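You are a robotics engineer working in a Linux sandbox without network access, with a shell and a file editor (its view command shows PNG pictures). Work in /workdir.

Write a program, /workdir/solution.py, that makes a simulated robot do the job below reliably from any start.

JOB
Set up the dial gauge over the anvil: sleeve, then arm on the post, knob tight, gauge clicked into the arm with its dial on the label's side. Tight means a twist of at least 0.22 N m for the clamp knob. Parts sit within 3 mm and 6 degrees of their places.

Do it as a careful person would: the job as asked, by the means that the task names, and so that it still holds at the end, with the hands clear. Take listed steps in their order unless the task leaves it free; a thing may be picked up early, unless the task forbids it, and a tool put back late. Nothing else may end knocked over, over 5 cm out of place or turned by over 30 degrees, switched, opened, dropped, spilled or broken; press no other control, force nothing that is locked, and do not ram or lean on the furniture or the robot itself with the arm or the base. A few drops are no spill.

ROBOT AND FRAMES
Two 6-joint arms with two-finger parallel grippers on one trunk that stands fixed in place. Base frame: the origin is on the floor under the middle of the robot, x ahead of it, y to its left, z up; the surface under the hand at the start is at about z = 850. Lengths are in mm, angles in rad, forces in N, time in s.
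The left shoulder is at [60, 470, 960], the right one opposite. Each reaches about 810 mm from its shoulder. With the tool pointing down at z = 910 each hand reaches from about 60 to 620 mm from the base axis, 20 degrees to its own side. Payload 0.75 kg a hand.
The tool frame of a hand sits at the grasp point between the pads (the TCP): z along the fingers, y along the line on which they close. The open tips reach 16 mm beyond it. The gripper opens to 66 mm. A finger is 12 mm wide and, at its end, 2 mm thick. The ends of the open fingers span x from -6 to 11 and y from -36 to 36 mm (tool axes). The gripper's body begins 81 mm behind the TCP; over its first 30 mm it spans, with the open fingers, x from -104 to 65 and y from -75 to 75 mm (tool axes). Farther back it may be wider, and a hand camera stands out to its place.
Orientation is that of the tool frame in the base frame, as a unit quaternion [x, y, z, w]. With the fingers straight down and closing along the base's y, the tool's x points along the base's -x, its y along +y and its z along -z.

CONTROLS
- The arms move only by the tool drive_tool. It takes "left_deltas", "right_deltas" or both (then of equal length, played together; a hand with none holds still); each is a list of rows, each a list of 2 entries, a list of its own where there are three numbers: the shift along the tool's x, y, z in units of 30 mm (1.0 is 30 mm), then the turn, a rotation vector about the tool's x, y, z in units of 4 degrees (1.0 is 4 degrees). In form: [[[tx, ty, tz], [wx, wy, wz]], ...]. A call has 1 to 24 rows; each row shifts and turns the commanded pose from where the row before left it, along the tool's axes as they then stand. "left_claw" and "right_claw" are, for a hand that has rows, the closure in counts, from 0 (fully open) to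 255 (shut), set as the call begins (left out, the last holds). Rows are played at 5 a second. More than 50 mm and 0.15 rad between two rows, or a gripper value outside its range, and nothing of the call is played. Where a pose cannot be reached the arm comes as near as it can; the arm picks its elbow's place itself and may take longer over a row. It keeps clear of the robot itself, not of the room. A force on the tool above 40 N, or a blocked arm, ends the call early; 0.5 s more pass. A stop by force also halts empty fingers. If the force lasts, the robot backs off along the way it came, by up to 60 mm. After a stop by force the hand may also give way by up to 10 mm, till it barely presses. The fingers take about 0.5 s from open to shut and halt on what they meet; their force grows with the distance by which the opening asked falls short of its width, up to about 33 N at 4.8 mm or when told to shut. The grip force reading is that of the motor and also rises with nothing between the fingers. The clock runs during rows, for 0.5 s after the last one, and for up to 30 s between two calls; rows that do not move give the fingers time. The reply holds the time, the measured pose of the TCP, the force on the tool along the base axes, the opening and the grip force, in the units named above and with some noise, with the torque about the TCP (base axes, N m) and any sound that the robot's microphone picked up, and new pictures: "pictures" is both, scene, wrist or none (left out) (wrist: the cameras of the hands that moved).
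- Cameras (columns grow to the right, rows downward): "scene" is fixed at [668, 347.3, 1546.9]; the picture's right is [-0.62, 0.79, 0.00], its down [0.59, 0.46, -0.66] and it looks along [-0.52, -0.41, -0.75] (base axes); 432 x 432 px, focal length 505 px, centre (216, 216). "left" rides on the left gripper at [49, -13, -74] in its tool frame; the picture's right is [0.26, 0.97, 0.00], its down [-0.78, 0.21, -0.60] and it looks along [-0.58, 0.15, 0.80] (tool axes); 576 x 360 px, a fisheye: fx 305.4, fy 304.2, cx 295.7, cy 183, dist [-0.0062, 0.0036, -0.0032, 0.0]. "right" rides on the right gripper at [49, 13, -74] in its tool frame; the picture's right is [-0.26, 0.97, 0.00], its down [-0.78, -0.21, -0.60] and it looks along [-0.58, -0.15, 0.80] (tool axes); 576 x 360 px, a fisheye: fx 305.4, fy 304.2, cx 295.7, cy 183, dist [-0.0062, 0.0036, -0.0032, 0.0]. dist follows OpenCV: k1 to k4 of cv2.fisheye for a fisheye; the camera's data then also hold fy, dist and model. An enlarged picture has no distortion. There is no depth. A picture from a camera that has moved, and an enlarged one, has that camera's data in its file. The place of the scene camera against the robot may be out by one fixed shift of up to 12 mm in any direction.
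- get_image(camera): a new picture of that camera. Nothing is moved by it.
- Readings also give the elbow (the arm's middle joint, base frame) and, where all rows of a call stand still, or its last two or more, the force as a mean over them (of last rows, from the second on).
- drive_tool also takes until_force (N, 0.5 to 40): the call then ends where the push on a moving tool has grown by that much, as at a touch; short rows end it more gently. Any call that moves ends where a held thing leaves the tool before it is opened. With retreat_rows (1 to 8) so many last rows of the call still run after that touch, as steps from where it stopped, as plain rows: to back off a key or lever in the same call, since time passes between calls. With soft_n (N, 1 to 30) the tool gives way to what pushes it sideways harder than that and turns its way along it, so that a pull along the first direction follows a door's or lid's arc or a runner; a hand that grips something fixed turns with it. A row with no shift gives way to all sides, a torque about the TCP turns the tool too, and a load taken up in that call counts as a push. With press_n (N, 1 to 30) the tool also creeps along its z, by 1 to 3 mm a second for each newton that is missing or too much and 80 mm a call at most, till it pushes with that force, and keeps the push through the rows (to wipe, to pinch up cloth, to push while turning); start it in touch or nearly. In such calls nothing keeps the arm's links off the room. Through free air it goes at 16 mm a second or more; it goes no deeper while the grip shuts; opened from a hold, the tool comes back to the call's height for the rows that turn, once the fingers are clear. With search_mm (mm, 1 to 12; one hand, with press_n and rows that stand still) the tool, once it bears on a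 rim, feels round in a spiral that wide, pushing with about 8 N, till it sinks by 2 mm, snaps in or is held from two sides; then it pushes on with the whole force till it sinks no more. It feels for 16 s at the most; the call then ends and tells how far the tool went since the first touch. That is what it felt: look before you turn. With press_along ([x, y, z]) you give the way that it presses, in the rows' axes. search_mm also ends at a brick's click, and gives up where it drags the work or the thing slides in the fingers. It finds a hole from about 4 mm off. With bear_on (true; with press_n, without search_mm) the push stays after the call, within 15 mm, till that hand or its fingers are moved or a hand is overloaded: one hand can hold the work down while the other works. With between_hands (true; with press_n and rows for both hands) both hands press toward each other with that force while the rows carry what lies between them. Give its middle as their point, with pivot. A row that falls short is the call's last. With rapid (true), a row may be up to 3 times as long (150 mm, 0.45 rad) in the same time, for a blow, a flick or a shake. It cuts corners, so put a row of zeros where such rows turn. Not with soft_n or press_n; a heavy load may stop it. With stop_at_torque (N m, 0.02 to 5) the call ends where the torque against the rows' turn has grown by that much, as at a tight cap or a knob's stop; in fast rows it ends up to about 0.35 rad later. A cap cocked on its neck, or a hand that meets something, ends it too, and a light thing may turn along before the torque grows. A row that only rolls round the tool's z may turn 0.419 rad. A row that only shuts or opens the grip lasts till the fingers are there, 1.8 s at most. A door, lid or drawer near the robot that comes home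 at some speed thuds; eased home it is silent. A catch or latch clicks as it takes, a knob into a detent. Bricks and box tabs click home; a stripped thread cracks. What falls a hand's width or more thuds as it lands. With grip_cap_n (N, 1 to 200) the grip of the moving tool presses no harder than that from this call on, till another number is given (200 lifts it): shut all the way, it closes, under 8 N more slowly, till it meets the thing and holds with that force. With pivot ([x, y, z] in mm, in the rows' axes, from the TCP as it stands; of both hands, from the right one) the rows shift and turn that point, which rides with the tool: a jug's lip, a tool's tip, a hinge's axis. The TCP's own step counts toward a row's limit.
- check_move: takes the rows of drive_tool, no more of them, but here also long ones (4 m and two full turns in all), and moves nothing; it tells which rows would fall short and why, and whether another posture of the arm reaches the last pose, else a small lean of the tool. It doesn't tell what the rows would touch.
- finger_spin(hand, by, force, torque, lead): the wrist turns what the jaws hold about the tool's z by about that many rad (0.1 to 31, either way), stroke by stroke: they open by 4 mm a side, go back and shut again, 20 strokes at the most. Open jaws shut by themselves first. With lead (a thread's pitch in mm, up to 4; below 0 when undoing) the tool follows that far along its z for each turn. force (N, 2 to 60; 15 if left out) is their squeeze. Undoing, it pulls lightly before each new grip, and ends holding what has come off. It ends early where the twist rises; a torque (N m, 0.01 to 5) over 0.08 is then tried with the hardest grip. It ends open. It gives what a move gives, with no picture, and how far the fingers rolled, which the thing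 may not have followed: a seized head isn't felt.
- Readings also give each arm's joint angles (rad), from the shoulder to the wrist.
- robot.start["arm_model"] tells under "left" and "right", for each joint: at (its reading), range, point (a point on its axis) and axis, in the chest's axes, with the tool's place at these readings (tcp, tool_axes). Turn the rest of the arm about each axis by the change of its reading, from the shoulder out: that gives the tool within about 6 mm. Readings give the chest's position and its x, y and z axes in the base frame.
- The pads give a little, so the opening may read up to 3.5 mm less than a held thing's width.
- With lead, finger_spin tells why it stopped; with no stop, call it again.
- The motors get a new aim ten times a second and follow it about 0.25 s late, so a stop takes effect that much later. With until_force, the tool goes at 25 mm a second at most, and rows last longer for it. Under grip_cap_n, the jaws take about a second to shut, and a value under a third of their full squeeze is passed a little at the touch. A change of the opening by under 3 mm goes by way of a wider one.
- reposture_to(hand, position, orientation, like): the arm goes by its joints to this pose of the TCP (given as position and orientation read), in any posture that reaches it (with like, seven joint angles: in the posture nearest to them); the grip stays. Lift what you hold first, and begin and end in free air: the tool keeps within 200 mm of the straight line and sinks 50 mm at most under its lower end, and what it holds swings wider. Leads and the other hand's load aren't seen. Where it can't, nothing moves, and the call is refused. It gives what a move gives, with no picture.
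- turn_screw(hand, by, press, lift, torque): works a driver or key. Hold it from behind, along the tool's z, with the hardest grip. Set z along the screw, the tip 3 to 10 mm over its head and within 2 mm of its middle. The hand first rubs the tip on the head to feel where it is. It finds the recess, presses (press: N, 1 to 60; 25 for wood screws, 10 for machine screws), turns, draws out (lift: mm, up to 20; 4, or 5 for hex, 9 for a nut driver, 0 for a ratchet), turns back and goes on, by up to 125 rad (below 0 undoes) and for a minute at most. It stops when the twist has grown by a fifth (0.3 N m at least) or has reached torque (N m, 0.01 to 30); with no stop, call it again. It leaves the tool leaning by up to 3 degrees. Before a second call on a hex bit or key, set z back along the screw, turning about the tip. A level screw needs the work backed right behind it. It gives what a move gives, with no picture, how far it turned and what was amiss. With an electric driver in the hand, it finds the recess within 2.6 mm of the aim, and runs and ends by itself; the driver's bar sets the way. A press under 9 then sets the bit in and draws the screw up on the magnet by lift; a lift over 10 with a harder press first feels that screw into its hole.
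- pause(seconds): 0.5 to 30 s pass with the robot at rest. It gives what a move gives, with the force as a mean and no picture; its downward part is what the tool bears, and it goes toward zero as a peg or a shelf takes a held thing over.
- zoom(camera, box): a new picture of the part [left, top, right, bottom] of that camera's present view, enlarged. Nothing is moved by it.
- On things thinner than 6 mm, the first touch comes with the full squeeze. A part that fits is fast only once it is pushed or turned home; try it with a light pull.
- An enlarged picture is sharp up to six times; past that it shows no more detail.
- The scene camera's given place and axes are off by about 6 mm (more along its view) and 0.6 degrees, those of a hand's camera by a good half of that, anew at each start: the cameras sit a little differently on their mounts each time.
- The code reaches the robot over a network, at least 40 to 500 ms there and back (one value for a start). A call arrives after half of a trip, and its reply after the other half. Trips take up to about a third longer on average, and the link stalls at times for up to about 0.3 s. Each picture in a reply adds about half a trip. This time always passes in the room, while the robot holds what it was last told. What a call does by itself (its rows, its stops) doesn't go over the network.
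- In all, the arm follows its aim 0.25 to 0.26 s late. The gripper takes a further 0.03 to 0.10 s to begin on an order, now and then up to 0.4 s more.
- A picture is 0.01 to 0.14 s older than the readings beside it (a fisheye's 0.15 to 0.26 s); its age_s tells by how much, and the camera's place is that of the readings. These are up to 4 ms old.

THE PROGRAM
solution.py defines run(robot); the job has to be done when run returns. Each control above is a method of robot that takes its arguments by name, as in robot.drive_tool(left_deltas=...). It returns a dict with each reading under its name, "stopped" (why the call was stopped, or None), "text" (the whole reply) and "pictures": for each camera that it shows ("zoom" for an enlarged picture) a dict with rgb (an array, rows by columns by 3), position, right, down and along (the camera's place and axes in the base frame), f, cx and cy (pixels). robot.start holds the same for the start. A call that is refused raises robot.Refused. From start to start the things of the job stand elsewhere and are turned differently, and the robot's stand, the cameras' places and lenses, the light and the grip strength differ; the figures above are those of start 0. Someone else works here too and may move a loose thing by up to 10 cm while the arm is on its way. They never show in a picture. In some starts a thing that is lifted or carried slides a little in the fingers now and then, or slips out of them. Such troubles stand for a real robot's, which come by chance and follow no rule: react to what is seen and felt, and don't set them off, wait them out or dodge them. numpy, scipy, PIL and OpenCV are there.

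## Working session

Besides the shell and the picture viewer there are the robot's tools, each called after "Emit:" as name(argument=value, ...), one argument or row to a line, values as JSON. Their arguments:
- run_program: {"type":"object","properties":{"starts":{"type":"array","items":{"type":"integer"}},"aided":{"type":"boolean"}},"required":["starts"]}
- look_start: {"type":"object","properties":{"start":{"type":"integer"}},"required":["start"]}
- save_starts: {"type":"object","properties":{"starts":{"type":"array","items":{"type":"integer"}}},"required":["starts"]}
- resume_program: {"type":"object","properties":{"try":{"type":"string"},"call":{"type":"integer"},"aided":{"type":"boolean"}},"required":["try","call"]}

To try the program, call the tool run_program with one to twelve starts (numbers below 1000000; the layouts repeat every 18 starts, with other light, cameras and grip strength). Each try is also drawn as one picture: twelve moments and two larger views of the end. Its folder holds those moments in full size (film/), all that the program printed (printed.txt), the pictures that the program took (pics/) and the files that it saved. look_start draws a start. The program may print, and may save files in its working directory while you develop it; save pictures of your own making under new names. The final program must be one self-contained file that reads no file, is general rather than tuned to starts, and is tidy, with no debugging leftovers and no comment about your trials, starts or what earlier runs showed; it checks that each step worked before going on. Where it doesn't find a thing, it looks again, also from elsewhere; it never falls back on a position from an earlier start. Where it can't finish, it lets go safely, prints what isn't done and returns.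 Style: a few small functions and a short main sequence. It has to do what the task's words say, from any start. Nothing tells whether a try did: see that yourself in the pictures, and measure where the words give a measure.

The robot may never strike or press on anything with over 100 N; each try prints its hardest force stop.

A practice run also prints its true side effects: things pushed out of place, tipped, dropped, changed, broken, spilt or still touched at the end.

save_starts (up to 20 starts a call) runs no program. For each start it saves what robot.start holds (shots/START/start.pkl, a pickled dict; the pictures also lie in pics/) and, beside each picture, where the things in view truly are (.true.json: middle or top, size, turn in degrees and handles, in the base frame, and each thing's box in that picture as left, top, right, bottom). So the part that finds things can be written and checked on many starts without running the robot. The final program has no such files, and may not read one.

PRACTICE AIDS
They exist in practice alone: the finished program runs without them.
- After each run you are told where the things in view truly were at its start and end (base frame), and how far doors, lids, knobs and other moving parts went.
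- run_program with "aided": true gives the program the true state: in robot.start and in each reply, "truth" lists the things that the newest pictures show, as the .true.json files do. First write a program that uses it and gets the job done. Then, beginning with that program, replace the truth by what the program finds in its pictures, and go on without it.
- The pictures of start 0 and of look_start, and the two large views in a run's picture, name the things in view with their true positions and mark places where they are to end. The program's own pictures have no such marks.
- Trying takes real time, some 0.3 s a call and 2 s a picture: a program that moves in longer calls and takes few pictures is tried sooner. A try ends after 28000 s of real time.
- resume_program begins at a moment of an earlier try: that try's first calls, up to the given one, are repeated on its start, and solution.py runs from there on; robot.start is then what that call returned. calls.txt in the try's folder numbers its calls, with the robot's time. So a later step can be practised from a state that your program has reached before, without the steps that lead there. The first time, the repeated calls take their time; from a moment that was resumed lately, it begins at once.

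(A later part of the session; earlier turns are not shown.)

Emit:
run_program(
  starts=[0,2,3,5,6,8,9,12,14,15,16,17],
  aided=true,
)

```text
start 0: the program ran to its end; ended at 17 s after 11 calls; force stops 0; side effects: none; picture: runs/007_start0/film.png
truly, at the start (base frame, mm): height sleeve middle [428.0, 208.0, 867.0], turned 160.0 degrees; gauge arm middle [261.0, -9.0, 859.0], turned 92.0 degrees; clamp knob middle [412.0, 142.0, 863.0], turned -36.0 degrees; dial gauge middle [317.0, -16.0, 865.0], turned -33.0 degrees; gauge rest middle [390.0, -120.0, 876.0], turned -90.0 degrees; gauge stand middle [405.0, 15.0, 902.0], turned -90.0 degrees; parts scale tare button middle [514.0, 145.0, 869.0], slid to -0.0 (shut 0.0, open 2.0); gap gauge middle [550.0, 348.0, 882.0], turned -82.0 degrees; granite surface plate middle [550.0, 380.0, 865.0], turned -90.0 degrees; parts scale middle [600.0, 200.0, 859.0], turned -90.0 degrees; gauge block middle [547.0, 420.0, 884.0], turned -87.0 degrees; lot card middle [535.0, 35.0, 851.0], turned -86.0 degrees; gauge block middle [574.0, 420.0, 884.0], turned -84.0 degrees; ink pad middle [600.0, -100.0, 858.0], turned -90.0 degrees; short shim middle [645.0, 364.0, 851.0], turned -93.0 degrees; short shim middle [661.0, 366.0, 851.0], turned -93.0 degrees
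truly, at the end (base frame, mm): height sleeve middle [428.0, 208.0, 867.0], turned 160.0 degrees; gauge arm middle [261.0, -9.0, 859.0], turned 92.0 degrees; clamp knob middle [412.0, 142.0, 863.0], turned -36.0 degrees; dial gauge middle [317.0, -16.0, 865.0], turned -33.0 degrees; gauge rest middle [390.0, -120.0, 876.0], turned -90.0 degrees; gap gauge middle [550.0, 348.0, 882.0], turned -82.0 degrees; gauge block middle [547.0, 420.0, 884.0], turned -87.0 degrees; granite surface plate middle [550.0, 380.0, 865.0], turned -90.0 degrees; parts scale tare button middle [514.0, 145.0, 869.0], slid to -0.0 (shut 0.0, open 2.0); gauge block middle [574.0, 420.0, 884.0], turned -84.0 degrees; gauge stand middle [405.0, 15.0, 902.0], turned -90.0 degrees; parts scale middle [600.0, 200.0, 859.0], turned -90.0 degrees
truly, parts that move: parts scale tare button slides from 0 (shut) to 2 (open) mm: -0 at the start, -0 to -0 on the way, -0 at the end

start 2: the program ran to its end; ended at 13 s after 11 calls; force stops 0; side effects: none; picture: runs/007_start2/film.png
truly, at the start (base frame, mm): height sleeve middle [304.0, 110.0, 867.0], turned -25.0 degrees; gauge arm middle [285.0, 21.0, 859.0], turned 20.0 degrees; clamp knob middle [261.0, -82.0, 863.0], turned -175.0 degrees; dial gauge middle [330.0, -111.0, 860.0], turned -179.0 degrees; gauge stand middle [405.0, -85.0, 902.0], turned -90.0 degrees; gauge rest middle [390.0, -220.0, 876.0], turned -90.0 degrees; parts scale tare button middle [514.0, 45.0, 869.0], slid to -0.0 (shut 0.0, open 2.0); lot card middle [535.0, -65.0, 851.0], turned -86.0 degrees; gap gauge middle [550.0, 248.0, 882.0], turned -82.0 degrees; parts scale middle [600.0, 100.0, 859.0], turned -90.0 degrees;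 granite surface plate middle [550.0, 280.0, 865.0], turned -90.0 degrees; ink pad middle [600.0, -200.0, 858.0], turned -90.0 degrees; gauge block middle [574.0, 320.0, 884.0], turned -84.0 degrees
truly, at the end (base frame, mm): height sleeve middle [304.0, 110.0, 867.0], turned -25.0 degrees; gauge arm middle [285.0, 21.0, 859.0], turned 20.0 degrees; clamp knob middle [261.0, -82.0, 863.0], turned -175.0 degrees; dial gauge middle [330.0, -111.0, 860.0], turned -179.0 degrees; gauge rest middle [390.0, -220.0, 876.0], turned -90.0 degrees; gauge stand middle [405.0, -85.0, 902.0], turned -90.0 degrees; gap gauge middle [550.0, 248.0, 882.0], turned -82.0 degrees; granite surface plate middle [550.0, 280.0, 865.0], turned -90.0 degrees; gauge block middle [574.0, 320.0, 884.0], turned -84.0 degrees; ink pad middle [600.0, -200.0, 858.0], turned -90.0 degrees; parts scale tare button middle [514.0, 45.0, 869.0], slid to -0.0 (shut 0.0, open 2.0)
truly, parts that move: parts scale tare button slides from 0 (shut) to 2 (open) mm: -0 at the start, -0 to -0 on the way, -0 at the end

start 3: the program ran to its end; ended at 14 s after 11 calls; force stops 0; side effects: none; picture: runs/007_start3/film.png
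truly, at the start (base frame, mm): height sleeve middle [303.0, 123.0, 867.0], turned -44.0 degrees; gauge arm middle [293.0, -30.0, 859.0], turned -143.0 degrees; clamp knob middle [264.0, -169.0, 863.0], turned -110.0 degrees; dial gauge middle [365.0, -149.0, 860.0], turned 155.0 degrees; gauge stand middle [405.0, -35.0, 902.0], turned -90.0 degrees; gauge rest middle [430.0, -175.0, 876.0], turned -97.0 degrees; parts scale tare button middle [514.0, 95.0, 869.0], slid to -0.0 (shut 0.0, open 2.0); lot card middle [535.0, -15.0, 851.0], turned -86.0 degrees; ink pad middle [600.0, -150.0, 858.0], turned -90.0 degrees; parts scale middle [600.0, 150.0, 859.0], turned -90.0 degrees; gap gauge middle [550.0, 298.0, 882.0], turned -82.0 degrees; gauge block middle [520.0, 370.0, 884.0], turned -90.0 degrees; granite surface plate middle [550.0, 330.0, 865.0], turned -90.0 degrees; gauge block middle [547.0, 370.0, 884.0], turned -87.0 degrees
truly, at the end (base frame, mm): height sleeve middle [303.0, 123.0, 867.0], turned -44.0 degrees; gauge arm middle [293.0, -30.0, 859.0], turned -143.0 degrees; clamp knob middle [264.0, -169.0, 863.0], turned -110.0 degrees; dial gauge middle [365.0, -149.0, 860.0], turned 155.0 degrees; gauge rest middle [430.0, -175.0, 876.0], turned -97.0 degrees; gauge block middle [520.0, 370.0, 884.0], turned -90.0 degrees; gauge block middle [547.0, 370.0, 884.0], turned -87.0 degrees; gap gauge middle [550.0, 298.0, 882.0], turned -82.0 degrees; granite surface plate middle [550.0, 330.0, 865.0], turned -90.0 degrees; gauge block middle [574.0, 370.0, 884.0], turned -84.0 degrees; gauge stand middle [405.0, -35.0, 902.0], turned -90.0 degrees; parts scale tare button middle [514.0, 95.0, 869.0], slid to -0.0 (shut 0.0, open 2.0); ink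 pad middle [600.0, -150.0, 858.0], turned -90.0 degrees; parts scale middle [600.0, 150.0, 859.0], turned -90.0 degrees
truly, parts that move: parts scale tare button slides from 0 (shut) to 2 (open) mm: -0 at the start, -0 to -0 on the way, -0 at the end

start 5: the program ran to its end; ended at 17 s after 11 calls; force stops 0; side effects: none; picture: runs/007_start5/film.png
truly, at the start (base frame, mm): height sleeve middle [363.0, 151.0, 867.0], turned 100.0 degrees; gauge arm middle [303.0, 33.0, 859.0], turned -72.0 degrees; clamp knob middle [421.0, 159.0, 863.0], turned 174.0 degrees; dial gauge middle [242.0, -93.0, 860.0], turned 98.0 degrees; gauge rest middle [390.0, -120.0, 876.0], turned -90.0 degrees; gauge stand middle [405.0, 15.0, 902.0], turned -90.0 degrees; parts scale tare button middle [514.0, 145.0, 869.0], slid to -0.0 (shut 0.0, open 2.0); lot card middle [535.0, 35.0, 851.0], turned -86.0 degrees; gap gauge middle [550.0, 348.0, 882.0], turned -82.0 degrees; parts scale middle [600.0, 200.0, 859.0], turned -90.0 degrees; granite surface plate middle [550.0, 380.0, 865.0], turned -90.0 degrees; ink pad middle [600.0, -100.0, 858.0], turned -90.0 degrees; gauge block middle [547.0, 420.0, 884.0], turned -87.0 degrees; gauge block middle [574.0, 420.0, 884.0], turned -84.0 degrees; short shim middle [645.0, 364.0, 851.0], turned -93.0 degrees
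truly, at the end (base frame, mm): height sleeve middle [363.0, 151.0, 867.0], turned 100.0 degrees; gauge arm middle [303.0, 33.0, 859.0], turned -72.0 degrees; clamp knob middle [421.0, 159.0, 863.0], turned 174.0 degrees; dial gauge middle [242.0, -93.0, 860.0], turned 98.0 degrees; gauge rest middle [390.0, -120.0, 876.0], turned -90.0 degrees; gap gauge middle [550.0, 348.0, 882.0], turned -82.0 degrees; gauge block middle [547.0, 420.0, 884.0], turned -87.0 degrees; granite surface plate middle [550.0, 380.0, 865.0], turned -90.0 degrees; parts scale tare button middle [514.0, 145.0, 869.0], slid to -0.0 (shut 0.0, open 2.0); gauge block middle [574.0, 420.0, 884.0], turned -84.0 degrees; gauge stand middle [405.0, 15.0, 902.0], turned -90.0 degrees; parts scale middle [600.0, 200.0, 859.0], turned -90.0 degrees
truly, parts that move: parts scale tare button slides from 0 (shut) to 2 (open) mm: -0 at the start, -0 to -0 on the way, -0 at the end

start 6: the program ran to its end; ended at 19 s after 11 calls; force stops 0; side effects: none; picture: runs/007_start6/film.png
truly, at the start (base frame, mm): height sleeve middle [302.0, 0.0, 867.0], turned 97.0 degrees; gauge arm middle [365.0, 232.0, 859.0], turned -106.0 degrees; clamp knob middle [308.0, -56.0, 863.0], turned -112.0 degrees; dial gauge middle [492.0, -29.0, 860.0], turned -33.0 degrees; gauge stand middle [455.0, 115.0, 902.0], turned -90.0 degrees; gauge rest middle [440.0, -20.0, 876.0], turned -90.0 degrees; parts scale tare button middle [564.0, 245.0, 869.0], slid to -0.0 (shut 0.0, open 2.0); lot card middle [585.0, 135.0, 851.0], turned -86.0 degrees; ink pad middle [650.0, 0.0, 858.0], turned -90.0 degrees; parts scale middle [650.0, 300.0, 859.0], turned -90.0 degrees
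truly, at the end (base frame, mm): height sleeve middle [302.0, 0.0, 867.0], turned 97.0 degrees; gauge arm middle [365.0, 232.0, 859.0], turned -106.0 degrees; clamp knob middle [308.0, -56.0, 863.0], turned -112.0 degrees; dial gauge middle [492.0, -29.0, 860.0], turned -33.0 degrees; gauge stand middle [455.0, 115.0, 902.0], turned -90.0 degrees; parts scale tare button middle [564.0, 245.0, 869.0], slid to -0.0 (shut 0.0, open 2.0); gauge rest middle [440.0, -20.0, 876.0], turned -90.0 degrees; gauge block middle [570.0, 520.0, 884.0], turned -90.0 degrees; granite surface plate middle [600.0, 480.0, 865.0], turned -90.0 degrees
truly, parts that move: parts scale tare button slides from 0 (shut) to 2 (open) mm: -0 at the start, -0 to -0 on the way, -0 at the end

start 8: the program ran to its end; ended at 13 s after 11 calls; force stops 0; side effects: none; picture: runs/007_start8/film.png
truly, at the start (base frame, mm): height sleeve middle [314.0, 16.0, 867.0], turned 78.0 degrees; gauge arm middle [396.0, 79.0, 859.0], turned 10.0 degrees; clamp knob middle [341.0, -137.0, 863.0], turned -159.0 degrees; dial gauge middle [487.0, -197.0, 860.0], turned -55.0 degrees; gauge rest middle [440.0, -170.0, 876.0], turned -90.0 degrees; gauge stand middle [455.0, -35.0, 902.0], turned -90.0 degrees; parts scale tare button middle [564.0, 95.0, 869.0], slid to -0.0 (shut 0.0, open 2.0); lot card middle [585.0, -15.0, 851.0], turned -86.0 degrees; ink pad middle [650.0, -150.0, 858.0], turned -90.0 degrees; parts scale middle [650.0, 150.0, 859.0], turned -90.0 degrees; gap gauge middle [600.0, 298.0, 882.0], turned -82.0 degrees
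truly, at the end (base frame, mm): height sleeve middle [314.0, 16.0, 867.0], turned 78.0 degrees; gauge arm middle [396.0, 79.0, 859.0], turned 10.0 degrees; clamp knob middle [341.0, -137.0, 863.0], turned -159.0 degrees; dial gauge middle [487.0, -197.0, 860.0], turned -55.0 degrees; gauge rest middle [440.0, -170.0, 876.0], turned -90.0 degrees; gap gauge middle [600.0, 298.0, 882.0], turned -82.0 degrees; granite surface plate middle [600.0, 330.0, 865.0], turned -90.0 degrees; gauge stand middle [455.0, -35.0, 902.0], turned -90.0 degrees; parts scale tare button middle [564.0, 95.0, 869.0], slid to -0.0 (shut 0.0, open 2.0)
truly, parts that move: parts scale tare button slides from 0 (shut) to 2 (open) mm: -0 at the start, -0 to -0 on the way, -0 at the end

start 9: the program ran to its end; ended at 16 s after 11 calls; force stops 0; side effects: none; picture: runs/007_start9/film.png
truly, at the start (base frame, mm): height sleeve middle [310.0, 141.0, 867.0], turned -173.0 degrees; gauge arm middle [450.0, 275.0, 859.0], turned 109.0 degrees; clamp knob middle [322.0, 68.0, 863.0], turned -80.0 degrees; dial gauge middle [365.0, -13.0, 860.0], turned -91.0 degrees; gauge rest middle [440.0, -70.0, 876.0], turned -90.0 degrees; gauge stand middle [455.0, 65.0, 902.0], turned -90.0 degrees; parts scale tare button middle [564.0, 195.0, 869.0], slid to -0.0 (shut 0.0, open 2.0); lot card middle [585.0, 85.0, 851.0], turned -86.0 degrees; ink pad middle [650.0, -50.0, 858.0], turned -90.0 degrees; gap gauge middle [600.0, 398.0, 882.0], turned -82.0 degrees; parts scale middle [650.0, 250.0, 859.0], turned -90.0 degrees
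truly, at the end (base frame, mm): height sleeve middle [310.0, 141.0, 867.0], turned -173.0 degrees; gauge arm middle [450.0, 275.0, 859.0], turned 109.0 degrees; clamp knob middle [322.0, 68.0, 863.0], turned -80.0 degrees; dial gauge middle [365.0, -13.0, 860.0], turned -91.0 degrees; gauge rest middle [440.0, -70.0, 876.0], turned -90.0 degrees; gauge stand middle [455.0, 65.0, 902.0], turned -90.0 degrees; parts scale tare button middle [564.0, 195.0, 869.0], slid to -0.0 (shut 0.0, open 2.0); gap gauge middle [600.0, 398.0, 882.0], turned -82.0 degrees; granite surface plate middle [600.0, 430.0, 865.0], turned -90.0 degrees; gauge block middle [624.0, 470.0, 884.0], turned -84.0 degrees
truly, parts that move: parts scale tare button slides from 0 (shut) to 2 (open) mm: -0 at the start, -0 to -0 on the way, -0 at the end

start 12: the program ran to its end; ended at 15 s after 11 calls; force stops 0; side effects: none; picture: runs/007_start12/film.png
truly, at the start (base frame, mm): height sleeve middle [280.0, 14.0, 867.0], turned 97.0 degrees; gauge arm middle [413.0, 104.0, 859.0], turned -55.0 degrees; clamp knob middle [286.0, -152.0, 863.0], turned -132.0 degrees; dial gauge middle [441.0, -178.0, 860.0], turned -24.0 degrees; gauge rest middle [390.0, -170.0, 876.0], turned -90.0 degrees; gauge stand middle [405.0, -35.0, 902.0], turned -90.0 degrees; parts scale tare button middle [514.0, 95.0, 869.0], slid to -0.0 (shut 0.0, open 2.0); lot card middle [535.0, -15.0, 851.0], turned -86.0 degrees; ink pad middle [600.0, -150.0, 858.0], turned -90.0 degrees; gap gauge middle [550.0, 298.0, 882.0], turned -82.0 degrees; parts scale middle [600.0, 150.0, 859.0], turned -90.0 degrees; granite surface plate middle [550.0, 330.0, 865.0], turned -90.0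 degrees
truly, at the end (base frame, mm): height sleeve middle [280.0, 14.0, 867.0], turned 97.0 degrees; gauge arm middle [413.0, 104.0, 859.0], turned -55.0 degrees; clamp knob middle [286.0, -152.0, 863.0], turned -132.0 degrees; dial gauge middle [441.0, -178.0, 860.0], turned -24.0 degrees; gauge rest middle [390.0, -170.0, 876.0], turned -90.0 degrees; gap gauge middle [550.0, 298.0, 882.0], turned -82.0 degrees; granite surface plate middle [550.0, 330.0, 865.0], turned -90.0 degrees; gauge stand middle [405.0, -35.0, 902.0], turned -90.0 degrees; parts scale tare button middle [514.0, 95.0, 869.0], slid to -0.0 (shut 0.0, open 2.0); ink pad middle [600.0, -150.0, 858.0], turned -90.0 degrees
truly, parts that move: parts scale tare button slides from 0 (shut) to 2 (open) mm: -0 at the start, -0 to -0 on the way, -0 at the end

start 14: the program ran to its end; ended at 14 s after 11 calls; force stops 0; side effects: none; picture: runs/007_start14/film.png
truly, at the start (base frame, mm): height sleeve middle [281.0, -139.0, 867.0], turned -2.0 degrees; gauge arm middle [274.0, -48.0, 859.0], turned -176.0 degrees; clamp knob middle [354.0, 111.0, 863.0], turned 106.0 degrees; dial gauge middle [513.0, -107.0, 860.0], turned -45.0 degrees; gauge rest middle [353.0, -174.0, 876.0], turned -84.0 degrees; gauge stand middle [405.0, -35.0, 902.0], turned -90.0 degrees; parts scale tare button middle [514.0, 95.0, 869.0], slid to -0.0 (shut 0.0, open 2.0); ink pad middle [611.0, -148.0, 858.0], turned -87.0 degrees; lot card middle [535.0, -15.0, 851.0], turned -86.0 degrees; gap gauge middle [550.0, 298.0, 882.0], turned -82.0 degrees; parts scale middle [600.0, 150.0, 859.0], turned -90.0 degrees; granite surface plate middle [550.0, 330.0, 865.0], turned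 -90.0 degrees; rubber stamp middle [730.0, -160.0, 889.0], turned -90.0 degrees
truly, at the end (base frame, mm): height sleeve middle [281.0, -139.0, 867.0], turned -2.0 degrees; gauge arm middle [274.0, -48.0, 859.0], turned -176.0 degrees; clamp knob middle [354.0, 111.0, 863.0], turned 106.0 degrees; dial gauge middle [513.0, -107.0, 860.0], turned -45.0 degrees; gauge rest middle [353.0, -174.0, 876.0], turned -84.0 degrees; gap gauge middle [550.0, 298.0, 882.0], turned -82.0 degrees; granite surface plate middle [550.0, 330.0, 865.0], turned -90.0 degrees; gauge stand middle [405.0, -35.0, 902.0], turned -90.0 degrees; parts scale tare button middle [514.0, 95.0, 869.0], slid to -0.0 (shut 0.0, open 2.0); ink pad middle [611.0, -148.0, 858.0], turned -87.0 degrees
truly, parts that move: parts scale tare button slides from 0 (shut) to 2 (open) mm: -0 at the start, -0 to -0 on the way, -0 at the end

start 15: the program ran to its end; ended at 15 s after 11 calls; force stops 0; side effects: none; picture: runs/007_start15/film.png
truly, at the start (base frame, mm): height sleeve middle [371.0, 63.0, 867.0], turned -141.0 degrees; gauge arm middle [348.0, 270.0, 859.0], turned -124.0 degrees; clamp knob middle [453.0, 228.0, 863.0], turned 146.0 degrees; dial gauge middle [352.0, -59.0, 860.0], turned 58.0 degrees; gauge rest middle [440.0, -20.0, 876.0], turned -90.0 degrees; gauge stand middle [455.0, 115.0, 902.0], turned -90.0 degrees; parts scale tare button middle [564.0, 245.0, 869.0], slid to -0.0 (shut 0.0, open 2.0); ink pad middle [650.0, 0.0, 858.0], turned -90.0 degrees; lot card middle [585.0, 135.0, 851.0], turned -86.0 degrees; gap gauge middle [600.0, 448.0, 882.0], turned -82.0 degrees; gauge block middle [570.0, 520.0, 884.0], turned -90.0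 degrees
truly, at the end (base frame, mm): height sleeve middle [371.0, 63.0, 867.0], turned -141.0 degrees; gauge arm middle [348.0, 270.0, 859.0], turned -124.0 degrees; clamp knob middle [453.0, 228.0, 863.0], turned 146.0 degrees; dial gauge middle [352.0, -59.0, 860.0], turned 58.0 degrees; gauge stand middle [455.0, 115.0, 902.0], turned -90.0 degrees; parts scale tare button middle [564.0, 245.0, 869.0], slid to -0.0 (shut 0.0, open 2.0); gap gauge middle [600.0, 448.0, 882.0], turned -82.0 degrees; gauge block middle [570.0, 520.0, 884.0], turned -90.0 degrees; gauge rest middle [440.0, -20.0, 876.0], turned -90.0 degrees; granite surface plate middle [600.0, 480.0, 865.0], turned -90.0 degrees; gauge block middle [597.0, 520.0, 884.0], turned -87.0 degrees; lot card middle [585.0, 135.0, 851.0], turned -86.0 degrees
truly, parts that move: parts scale tare button slides from 0 (shut) to 2 (open) mm: -0 at the start, -0 to -0 on the way, -0 at the end

start 16: the program ran to its end; ended at 14 s after 11 calls; force stops 0; side effects: none; picture: runs/007_start16/film.png
truly, at the start (base frame, mm): height sleeve middle [304.0, -161.0, 867.0], turned 75.0 degrees; gauge arm middle [349.0, 173.0, 859.0], turned 95.0 degrees; clamp knob middle [249.0, -76.0, 863.0], turned 127.0 degrees; dial gauge middle [417.0, -231.0, 913.0], turned -55.0 degrees; gauge rest middle [417.0, -230.0, 876.0], turned -55.0 degrees; gauge stand middle [405.0, -85.0, 902.0], turned -90.0 degrees; parts scale tare button middle [514.0, 45.0, 869.0], slid to -0.0 (shut 0.0, open 2.0); lot card middle [535.0, -65.0, 851.0], turned -86.0 degrees; ink pad middle [600.0, -200.0, 858.0], turned -90.0 degrees; gap gauge middle [550.0, 248.0, 882.0], turned -82.0 degrees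; parts scale middle [600.0, 100.0, 859.0], turned -90.0 degrees; gauge block middle [520.0, 320.0, 884.0], turned -90.0 degrees; granite surface plate middle [550.0, 280.0, 865.0], turned -90.0 degrees; gauge block middle [547.0, 320.0, 884.0], turned -87.0 degrees; gauge block middle [574.0, 320.0, 884.0], turned -84.0 degrees
truly, at the end (base frame, mm): height sleeve middle [304.0, -161.0, 867.0], turned 75.0 degrees; gauge arm middle [349.0, 173.0, 859.0], turned 95.0 degrees; clamp knob middle [249.0, -76.0, 863.0], turned 127.0 degrees; dial gauge middle [417.0, -231.0, 913.0], turned -55.0 degrees; gauge rest middle [417.0, -230.0, 876.0], turned -55.0 degrees; gauge block middle [520.0, 320.0, 884.0], turned -90.0 degrees; gauge stand middle [405.0, -85.0, 902.0], turned -90.0 degrees; gauge block middle [547.0, 320.0, 884.0], turned -87.0 degrees; gap gauge middle [550.0, 248.0, 882.0], turned -82.0 degrees; granite surface plate middle [550.0, 280.0, 865.0], turned -90.0 degrees; gauge block middle [574.0, 320.0, 884.0], turned -84.0 degrees; ink pad middle [600.0, -200.0, 858.0], turned -90.0 degrees; parts scale tare button middle [514.0, 45.0, 869.0], slid to -0.0 (shut 0.0, open 2.0)
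truly, parts that move: parts scale tare button slides from 0 (shut) to 2 (open) mm: -0 at the start, -0 to -0 on the way, -0 at the end

start 17: the program ran to its end; ended at 17 s after 11 calls; force stops 0; side effects: none; picture: runs/007_start17/film.png
truly, at the start (base frame, mm): height sleeve middle [478.0, 66.0, 867.0], turned -24.0 degrees; gauge arm middle [379.0, 95.0, 859.0], turned 3.0 degrees; clamp knob middle [318.0, -33.0, 863.0], turned -24.0 degrees; dial gauge middle [288.0, -216.0, 860.0], turned -86.0 degrees; gauge rest middle [440.0, -220.0, 876.0], turned -90.0 degrees; gauge stand middle [455.0, -85.0, 902.0], turned -90.0 degrees; parts scale tare button middle [564.0, 45.0, 869.0], slid to -0.0 (shut 0.0, open 2.0); lot card middle [585.0, -65.0, 851.0], turned -86.0 degrees; ink pad middle [650.0, -200.0, 858.0], turned -90.0 degrees; gap gauge middle [600.0, 248.0, 882.0], turned -82.0 degrees; gauge block middle [570.0, 320.0, 884.0], turned -90.0 degrees; granite surface plate middle [600.0, 280.0, 865.0], turned -90.0 degrees; parts scale middle [650.0, 100.0, 859.0], turned -90.0 degrees; gauge block middle [597.0, 320.0, 884.0], turned -87.0 degrees
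truly, at the end (base frame, mm): height sleeve middle [478.0, 66.0, 867.0], turned -24.0 degrees; gauge arm middle [379.0, 95.0, 859.0], turned 3.0 degrees; clamp knob middle [318.0, -33.0, 863.0], turned -24.0 degrees; dial gauge middle [288.0, -216.0, 860.0], turned -86.0 degrees; gauge rest middle [440.0, -220.0, 876.0], turned -90.0 degrees; gauge block middle [570.0, 320.0, 884.0], turned -90.0 degrees; gauge stand middle [455.0, -85.0, 902.0], turned -90.0 degrees; gauge block middle [597.0, 320.0, 884.0], turned -87.0 degrees; gap gauge middle [600.0, 248.0, 882.0], turned -82.0 degrees; granite surface plate middle [600.0, 280.0, 865.0], turned -90.0 degrees; gauge block middle [624.0, 320.0, 884.0], turned -84.0 degrees
truly, parts that move: parts scale tare button slides from 0 (shut) to 2 (open) mm: -0 at the start, -0 to -0 on the way, -0 at the end
```

```bash
cd /workdir; ls -la . dev runs; cat solution.py
```

```text
.:
total 40
drwxr-xr-x  8 agent agent 4096 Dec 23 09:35 .
drwxr-xr-x 22 root  root  4096 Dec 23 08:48 ..
drwxr-xr-x  3 agent agent 4096 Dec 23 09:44 dev
drwxr-xr-x  2 agent agent 4096 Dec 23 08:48 pics
drwxr-xr-x 21 agent agent 4096 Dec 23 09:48 runs
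drwxr-xr-x 20 agent agent 4096 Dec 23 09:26 shots
-rw-r--r--  1 agent agent  554 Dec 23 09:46 solution.py
drwxr-xr-x  3 agent agent 4096 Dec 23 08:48 start0
drwxr-xr-x  2 agent agent 4096 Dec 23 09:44 tmp

dev:
total 68
drwxr-xr-x 3 agent agent  4096 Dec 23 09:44 .
drwxr-xr-x 8 agent agent  4096 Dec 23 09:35 ..
drwxr-xr-x 2 agent agent  4096 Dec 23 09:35 __pycache__
-rw-r--r-- 1 agent agent  2839 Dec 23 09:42 ba.py
-rw-r--r-- 1 agent agent   555 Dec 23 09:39 draw.py
-rw-r--r-- 1 agent agent  1312 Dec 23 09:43 err1.py
-rw-r--r-- 1 agent agent  2971 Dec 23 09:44 fing.py
-rw-r--r-- 1 agent agent  2712 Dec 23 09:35 kin.py
-rw-r--r-- 1 agent agent  1222 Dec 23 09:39 meas0.py
-rw-r--r-- 1 agent agent   823 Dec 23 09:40 meas1.py
-rw-r--r-- 1 agent agent  2483 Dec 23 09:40 models0.py
-rw-r--r-- 1 agent agent  2991 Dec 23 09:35 rig0.py
-rw-r--r-- 1 agent agent   940 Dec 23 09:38 sheet.py
-rw-r--r-- 1 agent agent 13568 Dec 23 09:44 vis.py

runs:
total 84
drwxr-xr-x 21 agent agent 4096 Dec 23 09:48 .
drwxr-xr-x  8 agent agent 4096 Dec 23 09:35 ..
drwxr-xr-x  3 agent agent 4096 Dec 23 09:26 002_start1
drwxr-xr-x  4 agent agent 4096 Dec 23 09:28 003_start1
drwxr-xr-x  4 agent agent 4096 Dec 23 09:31 004_start1
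drwxr-xr-x  4 agent agent 4096 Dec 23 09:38 005_start11
drwxr-xr-x  4 agent agent 4096 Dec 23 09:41 006_start0
drwxr-xr-x  4 agent agent 4096 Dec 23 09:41 006_start16
drwxr-xr-x  4 agent agent 4096 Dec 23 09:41 006_start3
drwxr-xr-x  4 agent agent 4096 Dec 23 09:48 007_start0
drwxr-xr-x  4 agent agent 4096 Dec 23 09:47 007_start12
drwxr-xr-x  4 agent agent 4096 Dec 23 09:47 007_start14
drwxr-xr-x  4 agent agent 4096 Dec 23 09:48 007_start15
drwxr-xr-x  4 agent agent 4096 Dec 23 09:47 007_start16
drwxr-xr-x  4 agent agent 4096 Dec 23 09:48 007_start17
drwxr-xr-x  4 agent agent 4096 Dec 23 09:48 007_start2
drwxr-xr-x  4 agent agent 4096 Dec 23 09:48 007_start3
drwxr-xr-x  4 agent agent 4096 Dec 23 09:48 007_start5
drwxr-xr-x  4 agent agent 4096 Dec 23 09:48 007_start6
drwxr-xr-x  4 agent agent 4096 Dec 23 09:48 007_start8
drwxr-xr-x  4 agent agent 4096 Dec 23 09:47 007_start9
import sys; sys.path.insert(0,'/workdir/dev')
from rig0 import *
def run(robot):
    robot=Log(robot)
    H={s:Hand(robot,s) for s in ('left','right')}
    for x in (250,395):
        for s in sorted(H,key=lambda s:abs(H[s].pose[1,3])):
            h=H[s]; sg=1 if s=='left' else -1
            h.swing(down([x,140*sg,1080],-sg*0.25+0*sg)); robot.note('survey',s); robot.zoom(camera=s,box=[125,0,465,230])
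    for s in H: H[s].swing(down([250,330*(1 if s=='left' else -1),1080],0))
    robot.note('scene',0); robot.zoom(camera='scene',box=[0,0,432,432])
```

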